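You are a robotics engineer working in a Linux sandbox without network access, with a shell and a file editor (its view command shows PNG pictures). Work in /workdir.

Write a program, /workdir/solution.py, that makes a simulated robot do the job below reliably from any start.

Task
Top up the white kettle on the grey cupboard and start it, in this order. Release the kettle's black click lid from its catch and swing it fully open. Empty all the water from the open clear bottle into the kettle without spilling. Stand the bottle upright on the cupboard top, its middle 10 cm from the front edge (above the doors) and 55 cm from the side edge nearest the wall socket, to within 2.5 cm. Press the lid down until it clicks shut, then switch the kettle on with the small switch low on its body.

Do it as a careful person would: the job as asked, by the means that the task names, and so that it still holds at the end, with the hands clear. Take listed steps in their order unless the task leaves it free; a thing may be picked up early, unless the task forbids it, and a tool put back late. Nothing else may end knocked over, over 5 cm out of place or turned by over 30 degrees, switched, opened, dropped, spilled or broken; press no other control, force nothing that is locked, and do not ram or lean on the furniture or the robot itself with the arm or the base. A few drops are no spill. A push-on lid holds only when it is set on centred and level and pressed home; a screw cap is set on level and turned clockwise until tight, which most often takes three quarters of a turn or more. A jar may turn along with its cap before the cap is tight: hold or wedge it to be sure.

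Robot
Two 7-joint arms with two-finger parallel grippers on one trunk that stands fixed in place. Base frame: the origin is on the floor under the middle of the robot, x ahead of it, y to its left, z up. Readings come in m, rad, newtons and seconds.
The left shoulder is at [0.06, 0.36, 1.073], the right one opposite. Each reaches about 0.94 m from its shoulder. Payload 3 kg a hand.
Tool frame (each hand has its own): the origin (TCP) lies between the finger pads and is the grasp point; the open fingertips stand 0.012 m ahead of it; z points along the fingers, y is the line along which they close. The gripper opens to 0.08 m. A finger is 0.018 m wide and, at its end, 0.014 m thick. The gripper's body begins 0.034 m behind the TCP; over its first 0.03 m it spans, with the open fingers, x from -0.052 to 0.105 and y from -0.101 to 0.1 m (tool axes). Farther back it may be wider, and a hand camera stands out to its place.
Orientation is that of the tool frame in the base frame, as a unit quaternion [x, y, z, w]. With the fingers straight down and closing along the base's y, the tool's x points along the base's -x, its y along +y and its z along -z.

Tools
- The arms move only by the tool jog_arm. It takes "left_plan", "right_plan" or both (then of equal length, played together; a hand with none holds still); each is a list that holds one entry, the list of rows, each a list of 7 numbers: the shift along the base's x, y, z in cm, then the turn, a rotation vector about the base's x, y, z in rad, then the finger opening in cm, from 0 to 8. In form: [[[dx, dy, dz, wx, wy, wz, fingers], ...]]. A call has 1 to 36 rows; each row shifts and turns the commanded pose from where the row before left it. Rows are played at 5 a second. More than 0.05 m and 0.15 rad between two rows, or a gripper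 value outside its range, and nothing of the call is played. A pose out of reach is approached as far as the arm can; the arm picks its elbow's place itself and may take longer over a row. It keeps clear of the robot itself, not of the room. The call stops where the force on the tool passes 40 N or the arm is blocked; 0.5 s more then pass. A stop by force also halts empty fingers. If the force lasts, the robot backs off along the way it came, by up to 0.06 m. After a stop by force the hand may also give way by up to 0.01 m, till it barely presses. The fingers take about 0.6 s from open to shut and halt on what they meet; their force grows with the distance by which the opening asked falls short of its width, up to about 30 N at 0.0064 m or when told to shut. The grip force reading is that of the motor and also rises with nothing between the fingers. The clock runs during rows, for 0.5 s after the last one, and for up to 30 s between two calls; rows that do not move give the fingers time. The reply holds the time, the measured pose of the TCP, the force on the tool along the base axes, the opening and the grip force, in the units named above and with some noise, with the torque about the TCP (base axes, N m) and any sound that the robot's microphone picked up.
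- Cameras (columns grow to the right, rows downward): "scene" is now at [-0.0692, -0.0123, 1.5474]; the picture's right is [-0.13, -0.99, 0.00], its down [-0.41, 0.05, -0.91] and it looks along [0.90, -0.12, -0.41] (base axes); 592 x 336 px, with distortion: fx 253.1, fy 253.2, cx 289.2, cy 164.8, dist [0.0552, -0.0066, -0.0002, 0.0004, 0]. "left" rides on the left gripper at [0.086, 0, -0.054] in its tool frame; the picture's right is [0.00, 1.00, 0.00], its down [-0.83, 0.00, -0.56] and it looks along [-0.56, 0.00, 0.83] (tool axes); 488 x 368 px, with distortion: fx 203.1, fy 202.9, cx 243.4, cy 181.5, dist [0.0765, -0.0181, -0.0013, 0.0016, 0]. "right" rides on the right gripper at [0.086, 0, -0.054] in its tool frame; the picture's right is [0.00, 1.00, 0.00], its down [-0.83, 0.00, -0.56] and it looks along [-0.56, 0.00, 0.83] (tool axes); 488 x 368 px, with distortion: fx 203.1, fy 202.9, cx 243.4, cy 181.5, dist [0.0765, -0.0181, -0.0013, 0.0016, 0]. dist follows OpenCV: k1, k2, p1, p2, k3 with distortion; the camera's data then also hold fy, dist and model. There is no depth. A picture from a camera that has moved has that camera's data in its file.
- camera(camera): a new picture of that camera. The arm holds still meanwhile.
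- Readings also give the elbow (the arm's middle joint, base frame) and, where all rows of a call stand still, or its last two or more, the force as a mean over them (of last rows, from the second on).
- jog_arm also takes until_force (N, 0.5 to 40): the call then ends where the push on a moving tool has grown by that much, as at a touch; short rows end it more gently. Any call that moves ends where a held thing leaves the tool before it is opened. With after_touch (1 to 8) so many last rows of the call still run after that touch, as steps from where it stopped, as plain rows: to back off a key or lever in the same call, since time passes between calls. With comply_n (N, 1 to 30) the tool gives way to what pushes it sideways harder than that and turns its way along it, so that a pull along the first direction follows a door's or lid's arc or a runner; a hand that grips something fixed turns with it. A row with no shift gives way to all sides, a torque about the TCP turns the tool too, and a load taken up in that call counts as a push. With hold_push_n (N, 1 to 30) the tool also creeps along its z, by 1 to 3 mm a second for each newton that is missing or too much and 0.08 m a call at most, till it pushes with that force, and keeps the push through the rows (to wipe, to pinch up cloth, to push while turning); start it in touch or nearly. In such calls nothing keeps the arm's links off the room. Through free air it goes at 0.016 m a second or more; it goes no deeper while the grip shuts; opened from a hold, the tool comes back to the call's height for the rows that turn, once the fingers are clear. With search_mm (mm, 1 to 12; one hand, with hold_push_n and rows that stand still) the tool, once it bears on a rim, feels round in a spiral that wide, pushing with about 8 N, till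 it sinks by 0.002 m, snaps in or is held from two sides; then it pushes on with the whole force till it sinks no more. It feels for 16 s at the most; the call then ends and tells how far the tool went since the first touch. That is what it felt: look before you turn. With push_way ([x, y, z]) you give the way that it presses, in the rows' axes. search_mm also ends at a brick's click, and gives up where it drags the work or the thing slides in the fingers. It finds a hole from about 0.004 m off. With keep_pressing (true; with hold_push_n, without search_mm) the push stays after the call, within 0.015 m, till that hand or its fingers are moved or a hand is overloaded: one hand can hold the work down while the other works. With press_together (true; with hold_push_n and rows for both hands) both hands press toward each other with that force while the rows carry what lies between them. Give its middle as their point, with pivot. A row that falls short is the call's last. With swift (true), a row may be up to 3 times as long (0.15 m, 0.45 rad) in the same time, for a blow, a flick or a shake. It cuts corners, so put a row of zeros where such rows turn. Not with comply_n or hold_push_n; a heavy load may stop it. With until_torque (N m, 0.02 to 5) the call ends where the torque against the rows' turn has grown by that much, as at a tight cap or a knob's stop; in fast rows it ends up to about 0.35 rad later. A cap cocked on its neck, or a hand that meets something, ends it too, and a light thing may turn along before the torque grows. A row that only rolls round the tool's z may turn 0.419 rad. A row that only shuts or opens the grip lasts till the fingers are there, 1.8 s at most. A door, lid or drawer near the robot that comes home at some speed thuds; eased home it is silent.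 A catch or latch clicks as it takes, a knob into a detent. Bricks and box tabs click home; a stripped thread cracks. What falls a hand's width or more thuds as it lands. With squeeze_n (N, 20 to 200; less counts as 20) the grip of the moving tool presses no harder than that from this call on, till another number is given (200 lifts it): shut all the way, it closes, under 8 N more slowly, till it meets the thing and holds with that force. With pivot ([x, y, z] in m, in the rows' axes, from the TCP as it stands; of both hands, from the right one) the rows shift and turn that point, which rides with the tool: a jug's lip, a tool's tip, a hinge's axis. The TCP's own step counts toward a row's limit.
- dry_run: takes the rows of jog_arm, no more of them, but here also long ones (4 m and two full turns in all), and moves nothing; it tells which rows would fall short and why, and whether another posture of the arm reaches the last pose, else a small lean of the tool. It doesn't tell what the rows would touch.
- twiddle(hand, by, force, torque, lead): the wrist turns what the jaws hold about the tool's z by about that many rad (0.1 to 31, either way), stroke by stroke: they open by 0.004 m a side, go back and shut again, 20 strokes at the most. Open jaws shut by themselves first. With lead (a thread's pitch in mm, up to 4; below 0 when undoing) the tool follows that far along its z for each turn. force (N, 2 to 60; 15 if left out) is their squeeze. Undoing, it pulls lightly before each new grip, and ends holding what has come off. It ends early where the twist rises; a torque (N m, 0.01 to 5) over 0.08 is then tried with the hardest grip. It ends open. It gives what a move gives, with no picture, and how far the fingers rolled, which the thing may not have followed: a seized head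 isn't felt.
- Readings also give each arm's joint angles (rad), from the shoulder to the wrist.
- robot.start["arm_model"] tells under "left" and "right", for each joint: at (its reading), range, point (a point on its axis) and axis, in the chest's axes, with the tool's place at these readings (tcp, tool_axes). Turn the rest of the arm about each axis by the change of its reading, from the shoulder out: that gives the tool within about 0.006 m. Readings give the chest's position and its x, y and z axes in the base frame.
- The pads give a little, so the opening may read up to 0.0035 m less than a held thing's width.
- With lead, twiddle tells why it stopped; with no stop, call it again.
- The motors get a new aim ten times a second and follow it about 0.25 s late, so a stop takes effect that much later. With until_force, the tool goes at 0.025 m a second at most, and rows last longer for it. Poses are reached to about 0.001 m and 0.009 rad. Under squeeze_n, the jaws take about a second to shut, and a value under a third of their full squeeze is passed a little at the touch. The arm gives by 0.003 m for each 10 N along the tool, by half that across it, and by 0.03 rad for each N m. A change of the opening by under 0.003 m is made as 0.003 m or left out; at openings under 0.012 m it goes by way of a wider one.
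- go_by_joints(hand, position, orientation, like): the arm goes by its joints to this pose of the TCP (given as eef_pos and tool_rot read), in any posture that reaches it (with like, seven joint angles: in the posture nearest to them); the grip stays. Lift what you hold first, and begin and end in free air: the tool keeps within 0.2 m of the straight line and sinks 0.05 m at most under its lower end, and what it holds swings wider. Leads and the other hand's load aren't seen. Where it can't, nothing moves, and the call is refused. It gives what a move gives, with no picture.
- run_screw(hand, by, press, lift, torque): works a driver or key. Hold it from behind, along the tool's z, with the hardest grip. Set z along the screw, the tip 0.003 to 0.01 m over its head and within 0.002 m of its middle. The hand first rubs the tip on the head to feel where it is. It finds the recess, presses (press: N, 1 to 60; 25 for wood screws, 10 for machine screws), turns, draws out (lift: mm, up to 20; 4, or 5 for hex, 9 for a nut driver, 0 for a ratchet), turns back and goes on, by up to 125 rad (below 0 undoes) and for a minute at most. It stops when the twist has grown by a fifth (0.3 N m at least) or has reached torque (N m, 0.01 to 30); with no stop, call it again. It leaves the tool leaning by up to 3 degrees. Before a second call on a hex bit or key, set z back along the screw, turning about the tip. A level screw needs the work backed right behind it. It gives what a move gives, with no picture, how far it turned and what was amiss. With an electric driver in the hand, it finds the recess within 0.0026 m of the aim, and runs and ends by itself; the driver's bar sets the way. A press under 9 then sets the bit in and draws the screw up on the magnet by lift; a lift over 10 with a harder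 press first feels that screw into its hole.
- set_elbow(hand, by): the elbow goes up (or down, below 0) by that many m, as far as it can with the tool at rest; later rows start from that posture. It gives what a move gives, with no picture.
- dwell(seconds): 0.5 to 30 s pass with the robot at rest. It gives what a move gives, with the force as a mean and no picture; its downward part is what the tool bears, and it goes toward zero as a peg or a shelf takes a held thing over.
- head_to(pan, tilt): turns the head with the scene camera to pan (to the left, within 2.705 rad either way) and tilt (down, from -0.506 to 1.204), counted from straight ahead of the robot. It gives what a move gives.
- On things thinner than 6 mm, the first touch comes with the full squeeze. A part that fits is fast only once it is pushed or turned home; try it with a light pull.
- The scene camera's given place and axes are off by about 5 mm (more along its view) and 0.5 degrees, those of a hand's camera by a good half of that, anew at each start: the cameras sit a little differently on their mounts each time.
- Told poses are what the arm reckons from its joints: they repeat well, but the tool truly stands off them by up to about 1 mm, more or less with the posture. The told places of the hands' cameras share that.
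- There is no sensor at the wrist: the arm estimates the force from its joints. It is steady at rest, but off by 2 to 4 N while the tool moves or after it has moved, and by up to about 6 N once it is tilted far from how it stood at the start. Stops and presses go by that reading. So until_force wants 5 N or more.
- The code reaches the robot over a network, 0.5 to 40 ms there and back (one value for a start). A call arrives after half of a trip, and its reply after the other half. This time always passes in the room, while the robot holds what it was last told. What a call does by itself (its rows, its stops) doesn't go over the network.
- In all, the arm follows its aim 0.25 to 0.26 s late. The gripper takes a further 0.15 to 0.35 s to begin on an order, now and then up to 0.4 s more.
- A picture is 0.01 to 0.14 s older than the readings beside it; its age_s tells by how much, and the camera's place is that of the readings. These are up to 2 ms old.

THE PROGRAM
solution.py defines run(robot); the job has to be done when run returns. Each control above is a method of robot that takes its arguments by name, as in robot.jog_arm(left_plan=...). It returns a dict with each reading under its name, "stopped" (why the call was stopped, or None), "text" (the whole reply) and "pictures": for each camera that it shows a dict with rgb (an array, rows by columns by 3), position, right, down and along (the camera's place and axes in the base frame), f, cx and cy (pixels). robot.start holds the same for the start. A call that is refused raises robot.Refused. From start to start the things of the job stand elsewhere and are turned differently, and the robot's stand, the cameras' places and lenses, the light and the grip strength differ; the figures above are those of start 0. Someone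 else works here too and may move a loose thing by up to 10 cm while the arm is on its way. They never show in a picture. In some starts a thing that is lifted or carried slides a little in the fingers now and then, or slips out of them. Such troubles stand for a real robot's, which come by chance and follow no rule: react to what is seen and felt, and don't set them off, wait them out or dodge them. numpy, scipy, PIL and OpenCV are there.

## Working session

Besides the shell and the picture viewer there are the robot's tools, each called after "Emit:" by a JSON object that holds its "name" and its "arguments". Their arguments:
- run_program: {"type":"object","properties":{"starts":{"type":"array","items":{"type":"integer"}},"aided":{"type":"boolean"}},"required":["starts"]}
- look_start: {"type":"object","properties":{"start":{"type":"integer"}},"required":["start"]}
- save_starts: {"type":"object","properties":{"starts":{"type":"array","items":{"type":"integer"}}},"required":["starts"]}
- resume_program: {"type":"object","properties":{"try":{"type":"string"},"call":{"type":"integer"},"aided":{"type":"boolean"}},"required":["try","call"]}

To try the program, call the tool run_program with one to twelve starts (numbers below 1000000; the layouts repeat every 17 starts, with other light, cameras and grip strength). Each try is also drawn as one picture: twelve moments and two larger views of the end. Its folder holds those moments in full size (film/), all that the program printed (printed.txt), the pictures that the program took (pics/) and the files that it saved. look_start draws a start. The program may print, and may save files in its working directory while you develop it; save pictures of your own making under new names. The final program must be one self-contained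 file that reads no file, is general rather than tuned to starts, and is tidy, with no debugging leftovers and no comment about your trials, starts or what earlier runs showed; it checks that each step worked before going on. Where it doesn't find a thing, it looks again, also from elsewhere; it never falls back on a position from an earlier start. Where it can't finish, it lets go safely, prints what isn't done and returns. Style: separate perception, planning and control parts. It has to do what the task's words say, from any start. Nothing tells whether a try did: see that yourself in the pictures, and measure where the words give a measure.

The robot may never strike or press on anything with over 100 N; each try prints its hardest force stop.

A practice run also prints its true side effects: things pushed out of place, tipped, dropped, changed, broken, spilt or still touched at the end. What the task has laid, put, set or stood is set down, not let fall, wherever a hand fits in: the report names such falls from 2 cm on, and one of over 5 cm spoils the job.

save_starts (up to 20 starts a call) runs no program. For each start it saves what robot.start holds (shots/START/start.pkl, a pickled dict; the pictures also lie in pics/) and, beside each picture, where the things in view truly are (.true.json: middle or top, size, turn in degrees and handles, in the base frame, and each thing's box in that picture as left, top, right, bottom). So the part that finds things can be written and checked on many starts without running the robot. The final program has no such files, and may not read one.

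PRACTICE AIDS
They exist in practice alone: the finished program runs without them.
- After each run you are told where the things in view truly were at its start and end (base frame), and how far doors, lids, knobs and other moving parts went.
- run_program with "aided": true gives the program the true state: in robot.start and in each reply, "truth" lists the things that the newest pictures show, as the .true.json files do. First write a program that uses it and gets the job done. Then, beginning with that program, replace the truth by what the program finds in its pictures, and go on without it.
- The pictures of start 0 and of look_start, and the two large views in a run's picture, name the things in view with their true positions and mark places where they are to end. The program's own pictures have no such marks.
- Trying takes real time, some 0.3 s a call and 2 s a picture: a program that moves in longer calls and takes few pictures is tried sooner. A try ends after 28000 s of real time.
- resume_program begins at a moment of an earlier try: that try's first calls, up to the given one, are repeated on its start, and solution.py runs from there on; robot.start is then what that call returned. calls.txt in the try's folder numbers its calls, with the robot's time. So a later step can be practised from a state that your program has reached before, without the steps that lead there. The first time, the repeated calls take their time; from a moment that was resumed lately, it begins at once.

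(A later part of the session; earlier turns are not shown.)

```bash
cd /workdir
grep -v "track_kettle\|^pour\|measure_mount" runs/016_start38/log.txt | sed -n '8,200p' | cut -c1-175
```

```text
survey<survey t 13.1 l [0.5536, 0.2521, 1.2399] F [1.2, 0.4, -1.5] w 0.0801 0.1 q [0.4, -0.6, -0.2, 2.5, -1.8, 0.4, -1.3]  
survey<survey t 14.3 r [0.6875, -0.1172, 1.1996] F [0.3, 0.9, 0.9] w 0.0801 0.0 q [0.2, 0.2, 0.3, 1.7, -0.2, 1.0, 0.3]  
   * find_front_edge (array([ 0.6099, -0.1009,  0.859 ]), np.float64(0.0)) met  0.6s
   * find_side_edge (array([ 0.6099, -0.2999,  0.859 ]), 1) met  0.0s
   * GOAL [0.7099 0.2501 0.859 ]
take_knob<open_lid t 17.9 r [0.7736, -0.0755, 1.146] F [-0.1, 0.7, 0.6] w 0.0801 0.1 q [0.3, 0.4, 0.2, 1.4, -0.7, 0.9, 1.2]  
take_knob<open_lid t 19.8 r [0.8072, -0.0857, 1.0993] F [-0.8, -0.3, 1.1] w 0.0501 0.1 q [0.3, 0.6, 0.2, 1.4, -0.8, 0.8, 1.2]  
set_fingers<take_knob<open_lid t 21.9 r [0.8068, -0.0863, 1.0993] F [-2.1, -2.1, 1.3] w 0.0228 23.6 q [0.3, 0.6, 0.2, 1.4, -0.8, 0.8, 1.2]  
guide<open_lid t 26.9 r [0.8073, -0.1715, 1.153] F [-0.6, 2.5, 1.3] w 0.0228 23.5 q [-0.8, 0.8, 1.3, 1.7, 0.5, 0.2, 0.3]  
push<open_lid t 28.6 r [0.8073, -0.1797, 1.1525] F [-0.5, 3.9, 4.1] w 0.0228 23.1 q [-0.9, 0.9, 1.4, 1.8, 0.5, 0.2, 0.3]  
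set_fingers<leave_knob<open_lid t 29.8 r [0.8075, -0.1803, 1.1511] F [-1.4, 1.9, 2.9] w 0.0498 0.0 q [-0.9, 0.9, 1.4, 1.8, 0.5, 0.2, 0.3]  
leave_knob<open_lid t 31.5 r [0.7728, -0.2268, 1.1663] F [-1.2, 1.7, 2.2] w 0.0498 0.2 q [-1.1, 0.9, 1.5, 1.9, 0.6, 0.2, 0.2]  
open_lid t 36.6 r [0.6336, -0.161, 1.2209] F [0.1, -0.4, 0.0] w 0.0798 0.1 q [-1.6, 0.3, 2.0, 2.0, -0.1, 0.7, -0.3]  
search_bottle<pick_up_bottle<empty_bottle t 37.7 l [0.552, 0.255, 1.2408] F [-0.9, 0.2, -1.4] w 0.0801 0.1 q [0.4, -0.6, -0.2, 2.5, -1.7, 0.4, -1.4]  
   * find_standing_bottle [0.7344 0.1798 0.859 ] met 0.84 1.1s
   * find_clutter 315 met  0.0s
reach_bottle<pick_up_bottle<empty_bottle t 41.0 l [0.5761, 0.14, 1.039] F [0.0, 0.5, -1.0] w 0.0801 0.1 q [0.6, 0.0, 0.1, 2.5, -2.2, 1.2, -0.5]  
   * find_standing_bottle [0.7427 0.1825 0.859 ] met 1.0 0.0s
reach_bottle<pick_up_bottle<empty_bottle t 42.6 l [0.6435, 0.1575, 0.9938] F [-0.1, 0.6, -1.0] w 0.0801 0.0 q [0.5, 0.3, 0.0, 2.3, -2.3, 1.2, -0.4]  
   * find_standing_bottle [0.738  0.1803 0.859 ] met 1.0 0.0s
reach_bottle<pick_up_bottle<empty_bottle t 44.0 l [0.6862, 0.1675, 0.9798] F [-0.4, 1.4, -0.9] w 0.0801 0.0 q [0.5, 0.4, -0.0, 2.2, -2.3, 1.1, -0.4]  
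   * find_standing_bottle [0.7356 0.1796 0.859 ] met 1.0 0.0s
reach_bottle<pick_up_bottle<empty_bottle t 46.0 l [0.7323, 0.1779, 0.9386] F [0.0, 1.4, -0.7] w 0.0801 0.1 q [0.4, 0.5, -0.0, 2.0, -2.4, 1.1, -0.4]  
set_fingers<pick_up_bottle<empty_bottle t 47.8 l [0.7321, 0.1778, 0.9387] F [0.1, 1.8, 0.1] w 0.0585 41.2 q [0.4, 0.5, -0.0, 2.0, -2.4, 1.1, -0.4]  
pick_up_bottle<empty_bottle t 49.5 l [0.733, 0.1785, 0.9688] F [-0.1, 2.3, -6.0] w 0.0582 40.0 q [0.4, 0.5, -0.0, 2.1, -2.4, 1.1, -0.4]  
   * find_slide -0.0206 met 0.89 0.0s
push<push_down<lower_bottle t 51.4 l [0.7328, 0.178, 0.9576] F [-0.9, 1.7, -5.4] w 0.0597 41.0 q [0.4, 0.5, -0.0, 2.1, -2.4, 1.1, -0.4] stopped in row 7 (left hand): the force
   * find_slide -0.0209 met 0.78 0.0s
set_fingers<release_bottle<pick_up_bottle t 52.7 l [0.7328, 0.1781, 0.9579] F [-1.3, 0.6, -0.9] w 0.063 1.0 q [0.4, 0.5, -0.0, 2.1, -2.4, 1.1, -0.4]  
set_fingers<release_bottle<pick_up_bottle t 53.9 l [0.7327, 0.1781, 0.9578] F [-1.6, 1.0, -1.2] w 0.0663 0.2 q [0.4, 0.5, -0.0, 2.1, -2.4, 1.1, -0.4]  
set_fingers<release_bottle<pick_up_bottle t 55.1 l [0.7327, 0.1783, 0.9577] F [-1.6, 1.5, -0.7] w 0.0702 0.0 q [0.4, 0.5, -0.0, 2.1, -2.4, 1.1, -0.4]  
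set_fingers<release_bottle<pick_up_bottle t 56.1 l [0.7327, 0.1782, 0.9577] F [-1.3, 0.9, -0.7] w 0.0801 0.1 q [0.4, 0.5, -0.0, 2.1, -2.4, 1.1, -0.4]  
withdraw_left<pick_up_bottle<empty_bottle t 58.2 l [0.6253, 0.1508, 0.9876] F [0.1, 2.1, 0.8] w 0.0801 0.0 q [0.5, 0.2, 0.0, 2.4, -2.3, 1.2, -0.4]  
search_bottle<pick_up_bottle<empty_bottle t 60.8 l [0.5526, 0.2555, 1.241] F [-1.8, -0.1, 0.4] w 0.0801 0.1 q [0.3, -0.5, -0.1, 2.5, -1.8, 0.4, -1.3]  
   * find_standing_bottle [0.7313 0.1709 0.859 ] met 0.84 1.6s
   * find_clutter 308 met  0.0s
reach_bottle<pick_up_bottle<empty_bottle t 64.6 l [0.5722, 0.1331, 1.0384] F [0.5, 0.7, -0.9] w 0.0801 0.1 q [0.5, 0.0, 0.1, 2.5, -2.2, 1.2, -0.5]  
   * find_standing_bottle [0.7335 0.1713 0.859 ] met 1.0 0.0s
reach_bottle<pick_up_bottle<empty_bottle t 66.0 l [0.6336, 0.148, 0.9935] F [0.6, 1.8, -1.0] w 0.0801 0.1 q [0.5, 0.2, 0.1, 2.3, -2.3, 1.2, -0.4]  
   * find_standing_bottle [0.7342 0.1711 0.859 ] met 1.0 0.0s
reach_bottle<pick_up_bottle<empty_bottle t 67.4 l [0.6827, 0.159, 0.9795] F [-0.4, 1.1, 0.2] w 0.0801 0.0 q [0.4, 0.4, 0.1, 2.2, -2.4, 1.2, -0.4]  
   * find_standing_bottle [0.7321 0.1702 0.859 ] met 1.0 0.0s
reach_bottle<pick_up_bottle<empty_bottle t 69.3 l [0.7295, 0.1691, 0.9386] F [1.1, -0.5, 0.9] w 0.0801 0.0 q [0.4, 0.5, 0.0, 2.1, -2.4, 1.1, -0.4]  
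set_fingers<pick_up_bottle<empty_bottle t 71.0 l [0.7294, 0.1691, 0.9388] F [1.3, -0.3, 0.7] w 0.0594 40.7 q [0.4, 0.5, 0.0, 2.1, -2.4, 1.1, -0.4]  
pick_up_bottle<empty_bottle t 72.7 l [0.729, 0.1691, 0.9687] F [0.5, 1.5, -5.2] w 0.0594 41.0 q [0.4, 0.5, 0.0, 2.1, -2.4, 1.1, -0.4]  
   * find_slide -0.0026 met 1.0 0.0s
carry_bottle<pour<empty_bottle t 75.9 l [0.7536, 0.0923, 1.1293] F [-0.6, 1.2, -3.4] w 0.0594 41.1 q [0.4, 0.3, 0.1, 1.9, -2.3, 0.8, -0.7]  
   * find_slide -0.0014 met 1.0 0.0s
   * find_slide -0.0032 met 1.0 0.0s
   * find_slide -0.0048 met 0.89 0.0s
   * find_slide -0.0046 met 1.0 0.0s
   * find_slide -0.0035 met 0.9 0.0s
   * find_slide -0.0026 met 0.9 0.0s
   * find_slide -0.0013 met 1.0 0.0s
   * find_slide -0.0001 met 1.0 0.0s
weight<pour<empty_bottle t 125.6 l [0.7898, 0.0175, 1.1783] F [-0.3, 3.5, -1.3] w 0.0585 38.0 q [0.6, 0.5, -0.1, 1.5, -2.0, 0.7, -3.1]  
weight<pour<empty_bottle t 128.1 l [0.7898, 0.0175, 1.1783] F [-0.2, 3.4, -1.7] w 0.0585 37.9 q [0.6, 0.5, -0.1, 1.5, -2.0, 0.7, -3.1]  
tip_back<empty_bottle t 135.1 l [0.7532, 0.0938, 1.1297] F [0.4, 1.9, 2.2] w 0.0582 35.6 q [0.4, 0.3, 0.0, 1.9, -2.3, 0.8, -0.7]  
   * free_spot [0.7099 0.2501 0.859 ] met  0.0s
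carry_bottle<stand_bottle<place_bottle t 138.4 l [0.7071, 0.2485, 0.9992] F [-1.6, 1.8, 0.3] w 0.0582 35.6 q [0.4, 0.3, -0.1, 2.2, -2.4, 1.1, -0.4]  
push<push_down<lower_bottle t 144.4 l [0.7068, 0.2483, 0.939] F [-0.1, 2.4, 0.3] w 0.0582 35.5 q [0.4, 0.5, -0.1, 2.2, -2.4, 1.2, -0.3] stopped in row 27 (left hand): the forc
   * find_slide -0.0028 met 0.89 0.0s
set_fingers<release_bottle<stand_bottle t 145.7 l [0.7068, 0.2491, 0.9391] F [0.1, 1.8, 0.1] w 0.0621 10.9 q [0.4, 0.5, -0.1, 2.2, -2.4, 1.2, -0.3]  
set_fingers<release_bottle<stand_bottle t 147.0 l [0.7068, 0.2492, 0.939] F [0.1, 1.9, -0.4] w 0.0651 0.1 q [0.4, 0.5, -0.1, 2.2, -2.4, 1.2, -0.3]  
set_fingers<release_bottle<stand_bottle t 148.2 l [0.7068, 0.2492, 0.9391] F [-0.1, 2.1, -0.1] w 0.0681 0.0 q [0.4, 0.5, -0.1, 2.2, -2.4, 1.2, -0.3]  
set_fingers<release_bottle<stand_bottle t 149.4 l [0.7068, 0.2492, 0.9391] F [0.1, 1.9, -0.2] w 0.0801 0.1 q [0.4, 0.5, -0.1, 2.2, -2.4, 1.2, -0.3]  
withdraw_left<stand_bottle<place_bottle t 151.5 l [0.6028, 0.212, 0.9688] F [0.4, 1.7, 0.6] w 0.0801 0.0 q [0.5, 0.2, 0.0, 2.5, -2.2, 1.3, -0.3]  
search_bottle<place_bottle t 153.8 l [0.5546, 0.2523, 1.2393] F [0.5, 0.2, -0.6] w 0.0801 0.1 q [0.3, -0.5, -0.1, 2.5, -1.7, 0.4, -1.3]  
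   * find_standing_bottle [0.701  0.2384 0.859 ] met 0.84 1.4s
   * find_clutter 288 met  0.0s
search_kettle<close_lid t 157.1 r [0.5937, -0.1965, 1.306] F [0.1, 0.7, -0.2] w 0.0798 0.1 q [-1.8, 0.5, 2.3, 2.0, -0.3, 1.0, -0.2]  
search_kettle<close_lid t 159.6 r [0.4496, -0.2495, 1.3997] F [-0.4, 1.7, 1.1] w 0.0798 0.0 q [-2.0, 0.4, 2.6, 1.5, -0.2, 1.9, 0.5]  
take_posture<search_kettle<close_lid t 164.3 r [0.4501, -0.2498, 1.3998] F [0.4, 0.7, 0.9] w 0.0798 0.0 q [0.1, -0.3, 0.2, 1.5, 0.1, 1.9, 0.2]  
   * find_kettle [ 0.8131 -0.1018  0.8578 89.5371 81.9159] met 0.91 1.6s
search_kettle<close_lid t 169.9 r [0.6909, -0.1187, 1.1984] F [0.3, -0.2, 0.6] w 0.0798 0.0 q [0.1, 0.2, 0.3, 1.6, -0.2, 1.0, 0.3]  
take_knob<close_lid t 174.7 r [0.7742, -0.2201, 1.1719] F [-0.5, 0.4, 1.6] w 0.0798 0.1 q [0.0, 0.2, 0.1, 1.8, 1.5, 0.7, -0.1]  
take_knob<close_lid t 176.7 r [0.8078, -0.1757, 1.1518] F [-1.4, 1.4, 0.7] w 0.0498 0.1 q [0.1, 0.4, 0.1, 1.6, 1.6, 0.7, -0.1]  
set_fingers<take_knob<close_lid t 178.4 r [0.8079, -0.1762, 1.1523] F [-0.1, 1.7, 1.6] w 0.0228 23.6 q [0.1, 0.4, 0.1, 1.6, 1.6, 0.7, -0.1]  
guide<close_lid t 182.7 r [0.8086, -0.0905, 1.1078] F [-0.5, -1.8, 1.1] w 0.0228 23.2 q [0.8, 0.6, -0.5, 1.4, -0.1, 0.7, 0.9]  
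push<push_down<close_lid t 184.2 r [0.8083, -0.0884, 1.1021] F [2.3, 0.1, 2.0] w 0.0228 23.7 q [0.8, 0.6, -0.5, 1.4, -0.1, 0.7, 0.9] stopped in row 5 (right hand): the force 
set_fingers<leave_knob<close_lid t 185.7 r [0.8082, -0.0897, 1.1021] F [-0.8, -0.7, -0.2] w 0.0498 0.0 q [0.8, 0.6, -0.5, 1.4, -0.1, 0.7, 0.9]  CLICK
leave_knob<close_lid t 187.5 r [0.7734, -0.0831, 1.151] F [0.3, 0.6, 2.4] w 0.0498 0.1 q [0.9, 0.5, -0.6, 1.5, -0.2, 0.7, 0.9]  
take_knob<close_lid t 190.1 r [0.7732, -0.0741, 1.1467] F [-1.3, 0.4, 0.9] w 0.0798 0.1 q [0.9, 0.5, -0.6, 1.5, -0.3, 0.8, 1.0]  
take_knob<close_lid t 192.1 r [0.8085, -0.087, 1.1003] F [-0.8, -0.2, 1.2] w 0.0519 0.1 q [0.8, 0.6, -0.5, 1.4, -0.2, 0.7, 0.9]  
set_fingers<take_knob<close_lid t 193.8 r [0.8081, -0.0871, 1.1002] F [-0.2, -1.1, -0.1] w 0.0228 22.3 q [0.8, 0.6, -0.5, 1.4, -0.2, 0.7, 0.9]  
push<push_down<close_lid t 195.3 r [0.8081, -0.087, 1.1002] F [-0.1, -1.4, 0.3] w 0.0228 22.8 q [0.8, 0.6, -0.5, 1.4, -0.2, 0.7, 0.9] stopped in row 5 (right hand): the force 
set_fingers<leave_knob<close_lid t 196.4 r [0.8081, -0.087, 1.1002] F [-0.8, -0.6, 0.2] w 0.0498 0.0 q [0.8, 0.6, -0.5, 1.4, -0.2, 0.7, 0.9]  
leave_knob<close_lid t 198.2 r [0.7737, -0.0742, 1.1469] F [-0.5, 1.1, -0.1] w 0.0498 0.0 q [0.9, 0.5, -0.6, 1.5, -0.3, 0.8, 1.0]  
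take_knob<close_lid t 200.6 r [0.7735, -0.0732, 1.1464] F [0.9, 0.8, 0.9] w 0.0798 0.0 q [0.9, 0.5, -0.6, 1.5, -0.3, 0.8, 1.0]  
take_knob<close_lid t 202.5 r [0.8081, -0.0864, 1.1003] F [-0.2, -0.2, 0.7] w 0.0519 0.1 q [0.8, 0.6, -0.5, 1.4, -0.3, 0.7, 0.9]  
set_fingers<take_knob<close_lid t 204.4 r [0.8077, -0.087, 1.1002] F [-1.0, -2.2, 1.3] w 0.0231 22.1 q [0.8, 0.6, -0.5, 1.4, -0.3, 0.7, 0.9]  
push<push_down<close_lid t 206.2 r [0.8077, -0.087, 1.1001] F [-0.4, -0.6, 0.6] w 0.0231 22.0 q [0.8, 0.6, -0.5, 1.4, -0.3, 0.7, 0.9] stopped in row 6 (right hand): the force 
set_fingers<leave_knob<close_lid t 207.1 r [0.8078, -0.0859, 1.1001] F [-0.2, 0.1, -0.3] w 0.0501 0.1 q [0.8, 0.6, -0.5, 1.4, -0.2, 0.7, 0.9]  
leave_knob<close_lid t 208.6 r [0.7734, -0.0737, 1.1465] F [-0.7, 1.0, 0.2] w 0.0501 0.0 q [0.9, 0.5, -0.6, 1.5, -0.3, 0.8, 1.0]  
switch_on t 212.4 r [0.6696, -0.1784, 0.9773] F [0.5, 0.4, 0.0] w 0.0 26.9 q [0.6, 0.2, -0.3, 2.2, 0.7, 0.2, -0.8]  
switch_on t 214.6 r [0.7062, -0.1601, 0.9294] F [1.2, -0.7, 0.3] w 0.0 27.5 q [0.6, 0.4, -0.2, 2.0, 0.8, 0.2, -0.9]  
push<push_down<switch_on t 217.8 r [0.706, -0.1605, 0.9038] F [0.5, -1.3, -0.4] w 0.0 27.3 q [0.5, 0.5, -0.1, 2.0, 0.9, 0.2, -0.9] stopped in row 13 (right hand): the forc CLI
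switch_on t 220.0 r [0.6725, -0.1807, 0.9767] F [1.3, 0.6, 0.4] w 0.0 27.5 q [0.6, 0.3, -0.3, 2.2, 0.7, 0.3, -0.8]  
   * lamp_lit 1.0 met  0.0s
switch_on t 222.0 r [0.6028, -0.2221, 1.1269] F [1.3, -0.1, 0.4] w 0.0 27.0 q [0.6, -0.2, -0.4, 2.3, 0.2, 0.5, -0.4]  
```

```bash
cd /workdir; ls; ls runs | tail -30; wc -l dev/p*.py solution.py
```

```text
__pycache__
dev
pics
runs
shots
solution.py
start0
007_start0
008_start0
009_start0
010_start1
011_start1
012_start19
012_start20
012_start21
012_start22
012_start23
012_start24
013_start25
013_start26
013_start27
013_start28
013_start29
013_start30
013_start31
013_start32
013_start33
014_start34
014_start35
015_start33
015_start34
016_start36
016_start37
016_start38
016_start39
016_start40
016_start50
  376 dev/p1.py
  133 dev/p1b.py
  147 dev/p2.py
  403 dev/p3.py
   24 dev/pads.py
 1102 solution.py
 2185 total
```

```bash
cd /workdir; cat dev/p3.py
```

```text
# ======================================================================================
# Control
# ======================================================================================

ATTEMPTS = 4
ROWS_PER_CALL = 36
VIEW_SHIFTS = ((0, 0, 0), (-0.02, 0.06, 0.06), (-0.04, -0.04, 0.04), (0.02, -0.08, 0.08))


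class Failure(Exception):
    """Something that the job needs could not be seen or done."""


class Hand:
    """One arm with its gripper and its camera. Moves are made with the fingers at opening."""

    def __init__(self, robot, side):
        self.robot, self.side = robot, side
        self.opening = FULL_OPENING
        self.mount_error, self.mount_met = np.eye(4), 0.3
        self.read(robot.start)

    def read(self, reply):
        rotation = Rotation.from_quat(reply[f"{self.side}_tool_rot"]).as_matrix()
        self.pose = pose(reply[f"{self.side}_eef_pos"], rotation)
        self.force, self.width = reply[f"{self.side}_force"], reply[f"{self.side}_width"]
        self.stopped = reply["stopped"]
        self.clicked = any(line.startswith("heard") and "click" in line
                           for line in reply["text"].splitlines())

    def look(self):
        """A new picture. While the fingers are open they also serve to calibrate the camera."""
        data = self.robot.camera(camera=self.side)["pictures"][self.side]
        if self.opening == FULL_OPENING and self.mount_met < 0.92:
            mount_error, met = measure_mount(data, self.width)
            if met > self.mount_met:
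                self.mount_error, self.mount_met = mount_error, met
        return Picture(data, self.width, self.mount_error)

    def jog(self, steps, **options):
        rows = [np.r_[100 * shift, rotation, 100 * self.opening].tolist() for shift, rotation in steps]
        for first in range(0, len(rows), ROWS_PER_CALL):
            plan = {f"{self.side}_plan": [rows[first:first + ROWS_PER_CALL]]}
            self.read(self.robot.jog_arm(**plan, **options))
            if self.stopped:
                break

    def move(self, *way, step=0.04, swing=0.12, within=0.015):
        """Go through these poses in free air and come to rest at the last."""
        self.jog(steps_along([self.pose, *way, way[-1], way[-1]], step, swing))
        shift, rotation = gap(self.pose, way[-1])
        if self.stopped or np.linalg.norm(shift) > within or np.linalg.norm(rotation) > 8 * within:
            raise Failure(self.stopped or f"the {self.side} hand fell short of its aim")

    def take_posture(self, joints, tool):
        """Bring the arm into a posture like this, with the tool at or near this pose."""
        orientation = Rotation.from_matrix(tool[:3, :3]).as_quat().tolist()
        for shift in VIEW_SHIFTS:
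            try:
                self.read(self.robot.go_by_joints(hand=self.side, position=(tool[:3, 3] + shift).tolist(),
                                                  orientation=orientation, like=joints))
            except self.robot.Refused:
                continue
            if not self.stopped:
                return
        raise Failure(f"the {self.side} arm found no way into its posture")

    def guide(self, way, force):
        """Follow the way with something in the fingers, yielding sideways beyond this force."""
        self.jog(steps_along([self.pose, *way], 0.01, 0.12), comply_n=force)

    def push(self, way, force):
        """Go slowly along the way till it is resisted with this force; whether it was."""
        self.jog(steps_along([self.pose, *way], 0.0025, 0.02), until_force=force)
        return bool(self.stopped)

    def push_down(self, depth, force):
        return self.push([shifted(self.pose, -depth * UP)], force)

    def set_fingers(self, opening, **options):
        self.opening = opening
        self.jog([(np.zeros(3), np.zeros(3))], **options)

    def holds(self, width):
        return self.opening == 0 and -0.012 < self.width - width < 0.005

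    def weight(self, seconds):
        """The downward force on the tool, as a mean over a rest."""
        self.read(self.robot.dwell(seconds=seconds))
        return -self.force[2]


class Job:
    """The steps of the task, and what is known of the things in it."""

    def __init__(self, robot):
        self.robot = robot
        self.left, self.right = Hand(robot, "left"), Hand(robot, "right")
        self.kettle = None
        self.goal = None     # where the bottle's foot is to end
        self.clutter = None  # points near the goal where other things lie
        self.bottle = None   # where its foot stands, or last stood
        self.held = None     # its pose in the left tool frame while it is gripped

    # ---- Looking ---------------------------------------------------------------------

    def search_kettle(self):
        """Find the kettle with all cameras, and measure it from close above."""
        self.right.opening = FULL_OPENING
        if self.kettle:
            self.right.move(*drawn_clear(self.right.pose, self.kettle))
        for pan, aside in ((0.0, 0.0), (-0.35, -0.12), (0.35, 0.05)):
            self.right.move(search_view(aside))
            self.right.take_posture(RIGHT_POSTURE, search_view(aside))
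            self.robot.head_to(pan=pan, tilt=0.65)
            scene = Picture(self.robot.camera(camera="scene")["pictures"]["scene"])
            rough = find_kettle([scene, self.left.look(), self.right.look()],
                                self.kettle.lid_angle if self.kettle else 0.0)
            if rough:
                self.right.move(kettle_view(rough))
                kettle = track_kettle(self.right.look(), rough, 0.01)
                if kettle:
                    self.kettle = kettle
                    return
        raise Failure("the kettle was not found")

    def sees_kettle(self):
        """Measure the kettle anew from where the right hand is; False if it isn't where it was."""
        kettle = track_kettle(self.right.look(), self.kettle, 0.003)
        self.kettle = kettle or self.kettle
        return bool(kettle)

    def survey(self):
        """Find the kettle, and the bottle's goal from the cupboard's edges."""
        self.search_kettle()
        self.left.take_posture(LEFT_POSTURE, top_view(self.kettle))
        for shift in VIEW_SHIFTS:
            self.left.move(shifted(top_view(self.kettle), shift))
            self.right.move(shifted(kettle_view(self.kettle), shift))
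            front = find_front_edge(self.left.look(), self.kettle)
            corner = None if front is None else find_side_edge(self.right.look(), front, self.kettle)
            if corner:
                frame, inward = corner
                self.goal = apply(frame, (GOAL_FROM_FRONT, inward * GOAL_FROM_SIDE, 0))
                return
        raise Failure("the cupboard's edges were not found")

    def search_bottle(self):
        """Find the standing bottle from above, with the cameras of both hands."""
        for shift in VIEW_SHIFTS:
            self.left.move(shifted(top_view(self.kettle), np.multiply(shift, (1, 2, 1))))
            pictures = [self.left.look(), self.right.look()]
            foot = find_standing_bottle(pictures, self.goal + (0.1, 0, 0), 0.35)
            if foot is not None:
                self.bottle, self.clutter = foot, find_clutter(pictures[0], self.goal, foot)
                return
        raise Failure("no standing bottle was found")

    def measure_slide(self):
        """See how the bottle sits in the left hand; returns how far it has slid upward."""
        if not self.left.holds(2 * BOTTLE_RADIUS):
            self.held = None
            raise Failure("the bottle has left the fingers")
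        home = self.right.pose
        for shift in VIEW_SHIFTS:
            if any(shift):
                self.right.move(shifted(home, shift))
            slide = find_slide(self.right.look(), self.left.pose @ BOTTLE_IN_HAND)
            if slide is not None:
                if any(shift):
                    self.right.move(home)
                self.held = BOTTLE_IN_HAND @ pose(slide * UP)
                return slide
        raise Failure("the bottle was not seen in the hand")

    # ---- The lid ---------------------------------------------------------------------

    def take_knob(self):
        for _ in range(ATTEMPTS):
            grip = knob_grip(self.kettle)
            self.right.opening = FULL_OPENING
            self.right.move(*way_round_lid(self.right.pose, backed(grip, 0.06)))
            if not self.sees_kettle() or np.linalg.norm(gap(grip, knob_grip(self.kettle))[0]) > 0.012:
                self.search_kettle()
                continue
            self.right.opening = 0.05
            self.right.move(knob_grip(self.kettle), step=0.02)
            self.right.set_fingers(0, squeeze_n=25)
            if self.right.holds(KNOB_WIDTH):
                return
            self.leave_knob()
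        raise Failure("the lid's knob could not be gripped")

    def leave_knob(self):
        """Let go of the knob and see how the lid stays."""
        self.right.set_fingers(0.05)
        self.right.move(backed(self.right.pose, 0.06), step=0.02)
        if not self.sees_kettle():
            self.search_kettle()

    def lid_is_open(self):
        return self.kettle.lid_angle > LID_OPEN - 4

    def open_lid(self):
        """Pull the lid out of its catch by the knob and swing it against its stop."""
        for _ in range(ATTEMPTS):
            if self.lid_is_open():
                break
            self.take_knob()
            self.right.guide(lid_swing(self.kettle, self.right.pose, LID_OPEN - 2 - self.kettle.lid_angle), 4)
            self.right.push(lid_swing(self.kettle, self.right.pose, 6), 5)
            self.leave_knob()
        if not self.lid_is_open():
            raise Failure("the lid did not stay open")
        self.right.opening = FULL_OPENING
        self.right.move(*way_round_lid(self.right.pose, pour_view(self.kettle)))

    def close_lid(self):
        """Swing the lid down by the knob and press it into its catch."""
        self.search_kettle()
        for force in (9, 12, 16):
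            self.take_knob()
            if self.kettle.lid_angle > 10:
                self.right.guide(lid_swing(self.kettle, self.right.pose, 8 - self.kettle.lid_angle), 4)
            pressed = self.right.push_down(0.025, force)
            caught = self.right.clicked or (pressed and force == 16)  # a lid that is home stays silent
            self.leave_knob()
            if caught and self.kettle.lid_angle < 3:
                return
        raise Failure("the lid did not click shut")

    # ---- Taking and standing the bottle ----------------------------------------------

    def reach_bottle(self):
        """Bring the open fingers round the bottle; False if it no longer stands there."""
        for distance, rise in ((0.16, 0.1), (0.1, 0.055), (0.05, 0.04)):
            self.left.move(backed(bottle_grip(self.bottle), distance, rise))
            foot = find_standing_bottle([self.left.look()], self.bottle, 0.05)
            if foot is None or np.linalg.norm(foot - self.bottle) > 0.02:
                return False
            self.bottle = foot
        grip = bottle_grip(self.bottle)
        self.left.move(backed(grip, 0.05, 0.04), grip, step=0.02)
        return True

    def pick_up_bottle(self):
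        """Grip the bottle and lift it a little; if it doesn't come along, grip it afresh."""
        for _ in range(2 * ATTEMPTS):
            self.search_bottle()
            if self.reach_bottle():
                self.left.set_fingers(0)
                if self.left.holds(2 * BOTTLE_RADIUS):
                    self.held = BOTTLE_IN_HAND
                    self.left.move(shifted(self.left.pose, 0.03 * UP), step=0.01)
                    if self.measure_slide() > -0.015:
                        return
                    self.lower_bottle()
                self.release_bottle()
            self.withdraw_left()
        raise Failure("the bottle could not be picked up")

    def foot_height(self):
        return (self.left.pose @ self.held)[2, 3] - self.goal[2]

    def carry_bottle(self, *way):
        """Lift the upright bottle above the other things, then go along the way."""
        rise = max(0, CARRY_HEIGHT - self.foot_height())
        self.left.move(shifted(self.left.pose, rise * UP), *way, step=0.025)

    def lower_bottle(self):
        """Lower the bottle till it is felt and seen to stand on the top."""
        for force in (6, 6, 8, 10):
            touched = self.left.push_down(self.foot_height() + 0.012, force)
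            self.measure_slide()
            if touched and self.foot_height() < 0.006:
                return
        raise Failure("the bottle did not come down on the top")

    def release_bottle(self):
        """Open the fingers little by little, so that the light bottle stays put."""
        for opening in self.left.width + np.array([0.0035, 0.0065, 0.01]):
            self.left.set_fingers(min(opening, FULL_OPENING))
        self.left.set_fingers(FULL_OPENING)
        self.held = None

    def withdraw_left(self):
        self.left.move(backed(self.left.pose, 0.06), backed(self.left.pose, 0.11, 0.03), step=0.02)

    def stand_bottle(self, spot):
        self.carry_bottle(*(bottle_grip(spot + height * UP, self.held) for height in (CARRY_HEIGHT, 0.06)))
        self.lower_bottle()
        self.release_bottle()
        self.withdraw_left()

    def place_bottle(self):
        for _ in range(ATTEMPTS):
            if self.held is None:
                self.pick_up_bottle()
            self.stand_bottle(free_spot(self.goal, self.clutter))
            self.search_bottle()
            if np.linalg.norm(self.bottle - self.goal) < 0.016:
                return
        raise Failure("the bottle does not stand at its place")

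    # ---- Pouring ---------------------------------------------------------------------

    def sees_open_kettle(self):
        return self.sees_kettle() and self.lid_is_open()

    def pour(self):
        """Tip the bottle slowly till it is empty; False if the open kettle isn't where it was."""
        if not self.sees_open_kettle():
            return False
        self.carry_bottle(way_to_kettle(self.kettle, self.held)[0])
        if not self.sees_open_kettle():
            return False
        self.left.move(*way_to_kettle(self.kettle, self.held), step=0.02, swing=0.05)
        for start, end in zip(POUR_STAGES, POUR_STAGES[1:]):
            self.measure_slide()
            if not self.sees_open_kettle():
                return False
            way = pour_way(self.kettle, self.held, start, end, 1.25 if end < 60 else 0.625)
            self.left.move(*way, step=0.005, within=0.008)
        weight = self.left.weight(2)
        for _ in range(2 * ATTEMPTS):
            before, weight = weight, self.left.weight(2)
            if before - weight < 0.15:
                return True
        raise Failure("the water did not stop running")

    def tip_back(self):
        """Turn a tilted bottle upright again, away from the kettle."""
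        tilt = np.degrees(np.arccos(np.clip((self.left.pose @ self.held)[2, 2], -1, 1)))
        if tilt > 10:
            way = pour_way(self.kettle, self.held, tilt, POUR_STAGES[0], 5)
            self.left.move(*way, *way_to_kettle(self.kettle, self.held)[::-1], step=0.03, swing=0.1)

    def empty_bottle(self):
        for _ in range(ATTEMPTS):
            self.pick_up_bottle()
            emptied = self.pour()
            self.tip_back()
            if emptied:
                return
            self.stand_bottle(self.bottle)
            self.left.move(top_view(self.kettle))
            self.search_kettle()
            self.open_lid()
        raise Failure("the open kettle was not seen under the bottle")

    # ---- The switch ------------------------------------------------------------------

    def switch_on(self):
        """Press the paddle down with shut fingers till it clicks and its lamp shines."""
        for force in (6, 8, 10, 12):
            self.right.opening = 0
            self.right.move(over_switch(self.kettle, 0.21, 0.06), over_switch(self.kettle, 0.06, 0.04))
            if not self.sees_kettle():
                self.search_kettle()
                continue
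            self.right.move(over_switch(self.kettle, 0.012), step=0.02)
            self.right.push_down(0.032, force)
            self.right.move(over_switch(self.kettle, 0.015), over_switch(self.kettle, 0.06, 0.04), step=0.02)
            lit = lamp_lit(self.right.look(), self.kettle)
            self.right.move(over_switch(self.kettle, 0.21, 0.12))
            if lit:
                return
        raise Failure("the kettle's lamp did not come on")

    # ---- Giving up -------------------------------------------------------------------

    def let_go(self):
        """Stand the bottle back where it was taken from, and draw both hands clear."""
        if self.held is not None:
            self.tip_back()
            self.stand_bottle(self.bottle)
        for hand in (self.right, self.left):
            hand.set_fingers(FULL_OPENING)
            if self.kettle:
                hand.move(*drawn_clear(hand.pose, self.kettle), step=0.02, within=0.1)


def run(robot):
    job = Job(robot)
    steps = [("find the kettle and the cupboard", job.survey),
             ("open the lid", job.open_lid),
             ("empty the bottle into the kettle", job.empty_bottle),
             ("stand the bottle at its place", job.place_bottle),
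             ("shut the lid", job.close_lid),
             ("switch the kettle on", job.switch_on)]
    for done, (_, step) in enumerate(steps):
        try:
            step()
        except (Failure, robot.Refused) as reason:
            print(f"Stopped: {reason}. Not done: {'; '.join(name for name, _ in steps[done:])}.")
            try:
                job.let_go()
            except (Failure, robot.Refused) as obstacle:
                print(f"The hands stay where they are: {obstacle}.")
            return
    print("Done: the kettle is topped up, shut and switched on, and the bottle stands at its place.")
```

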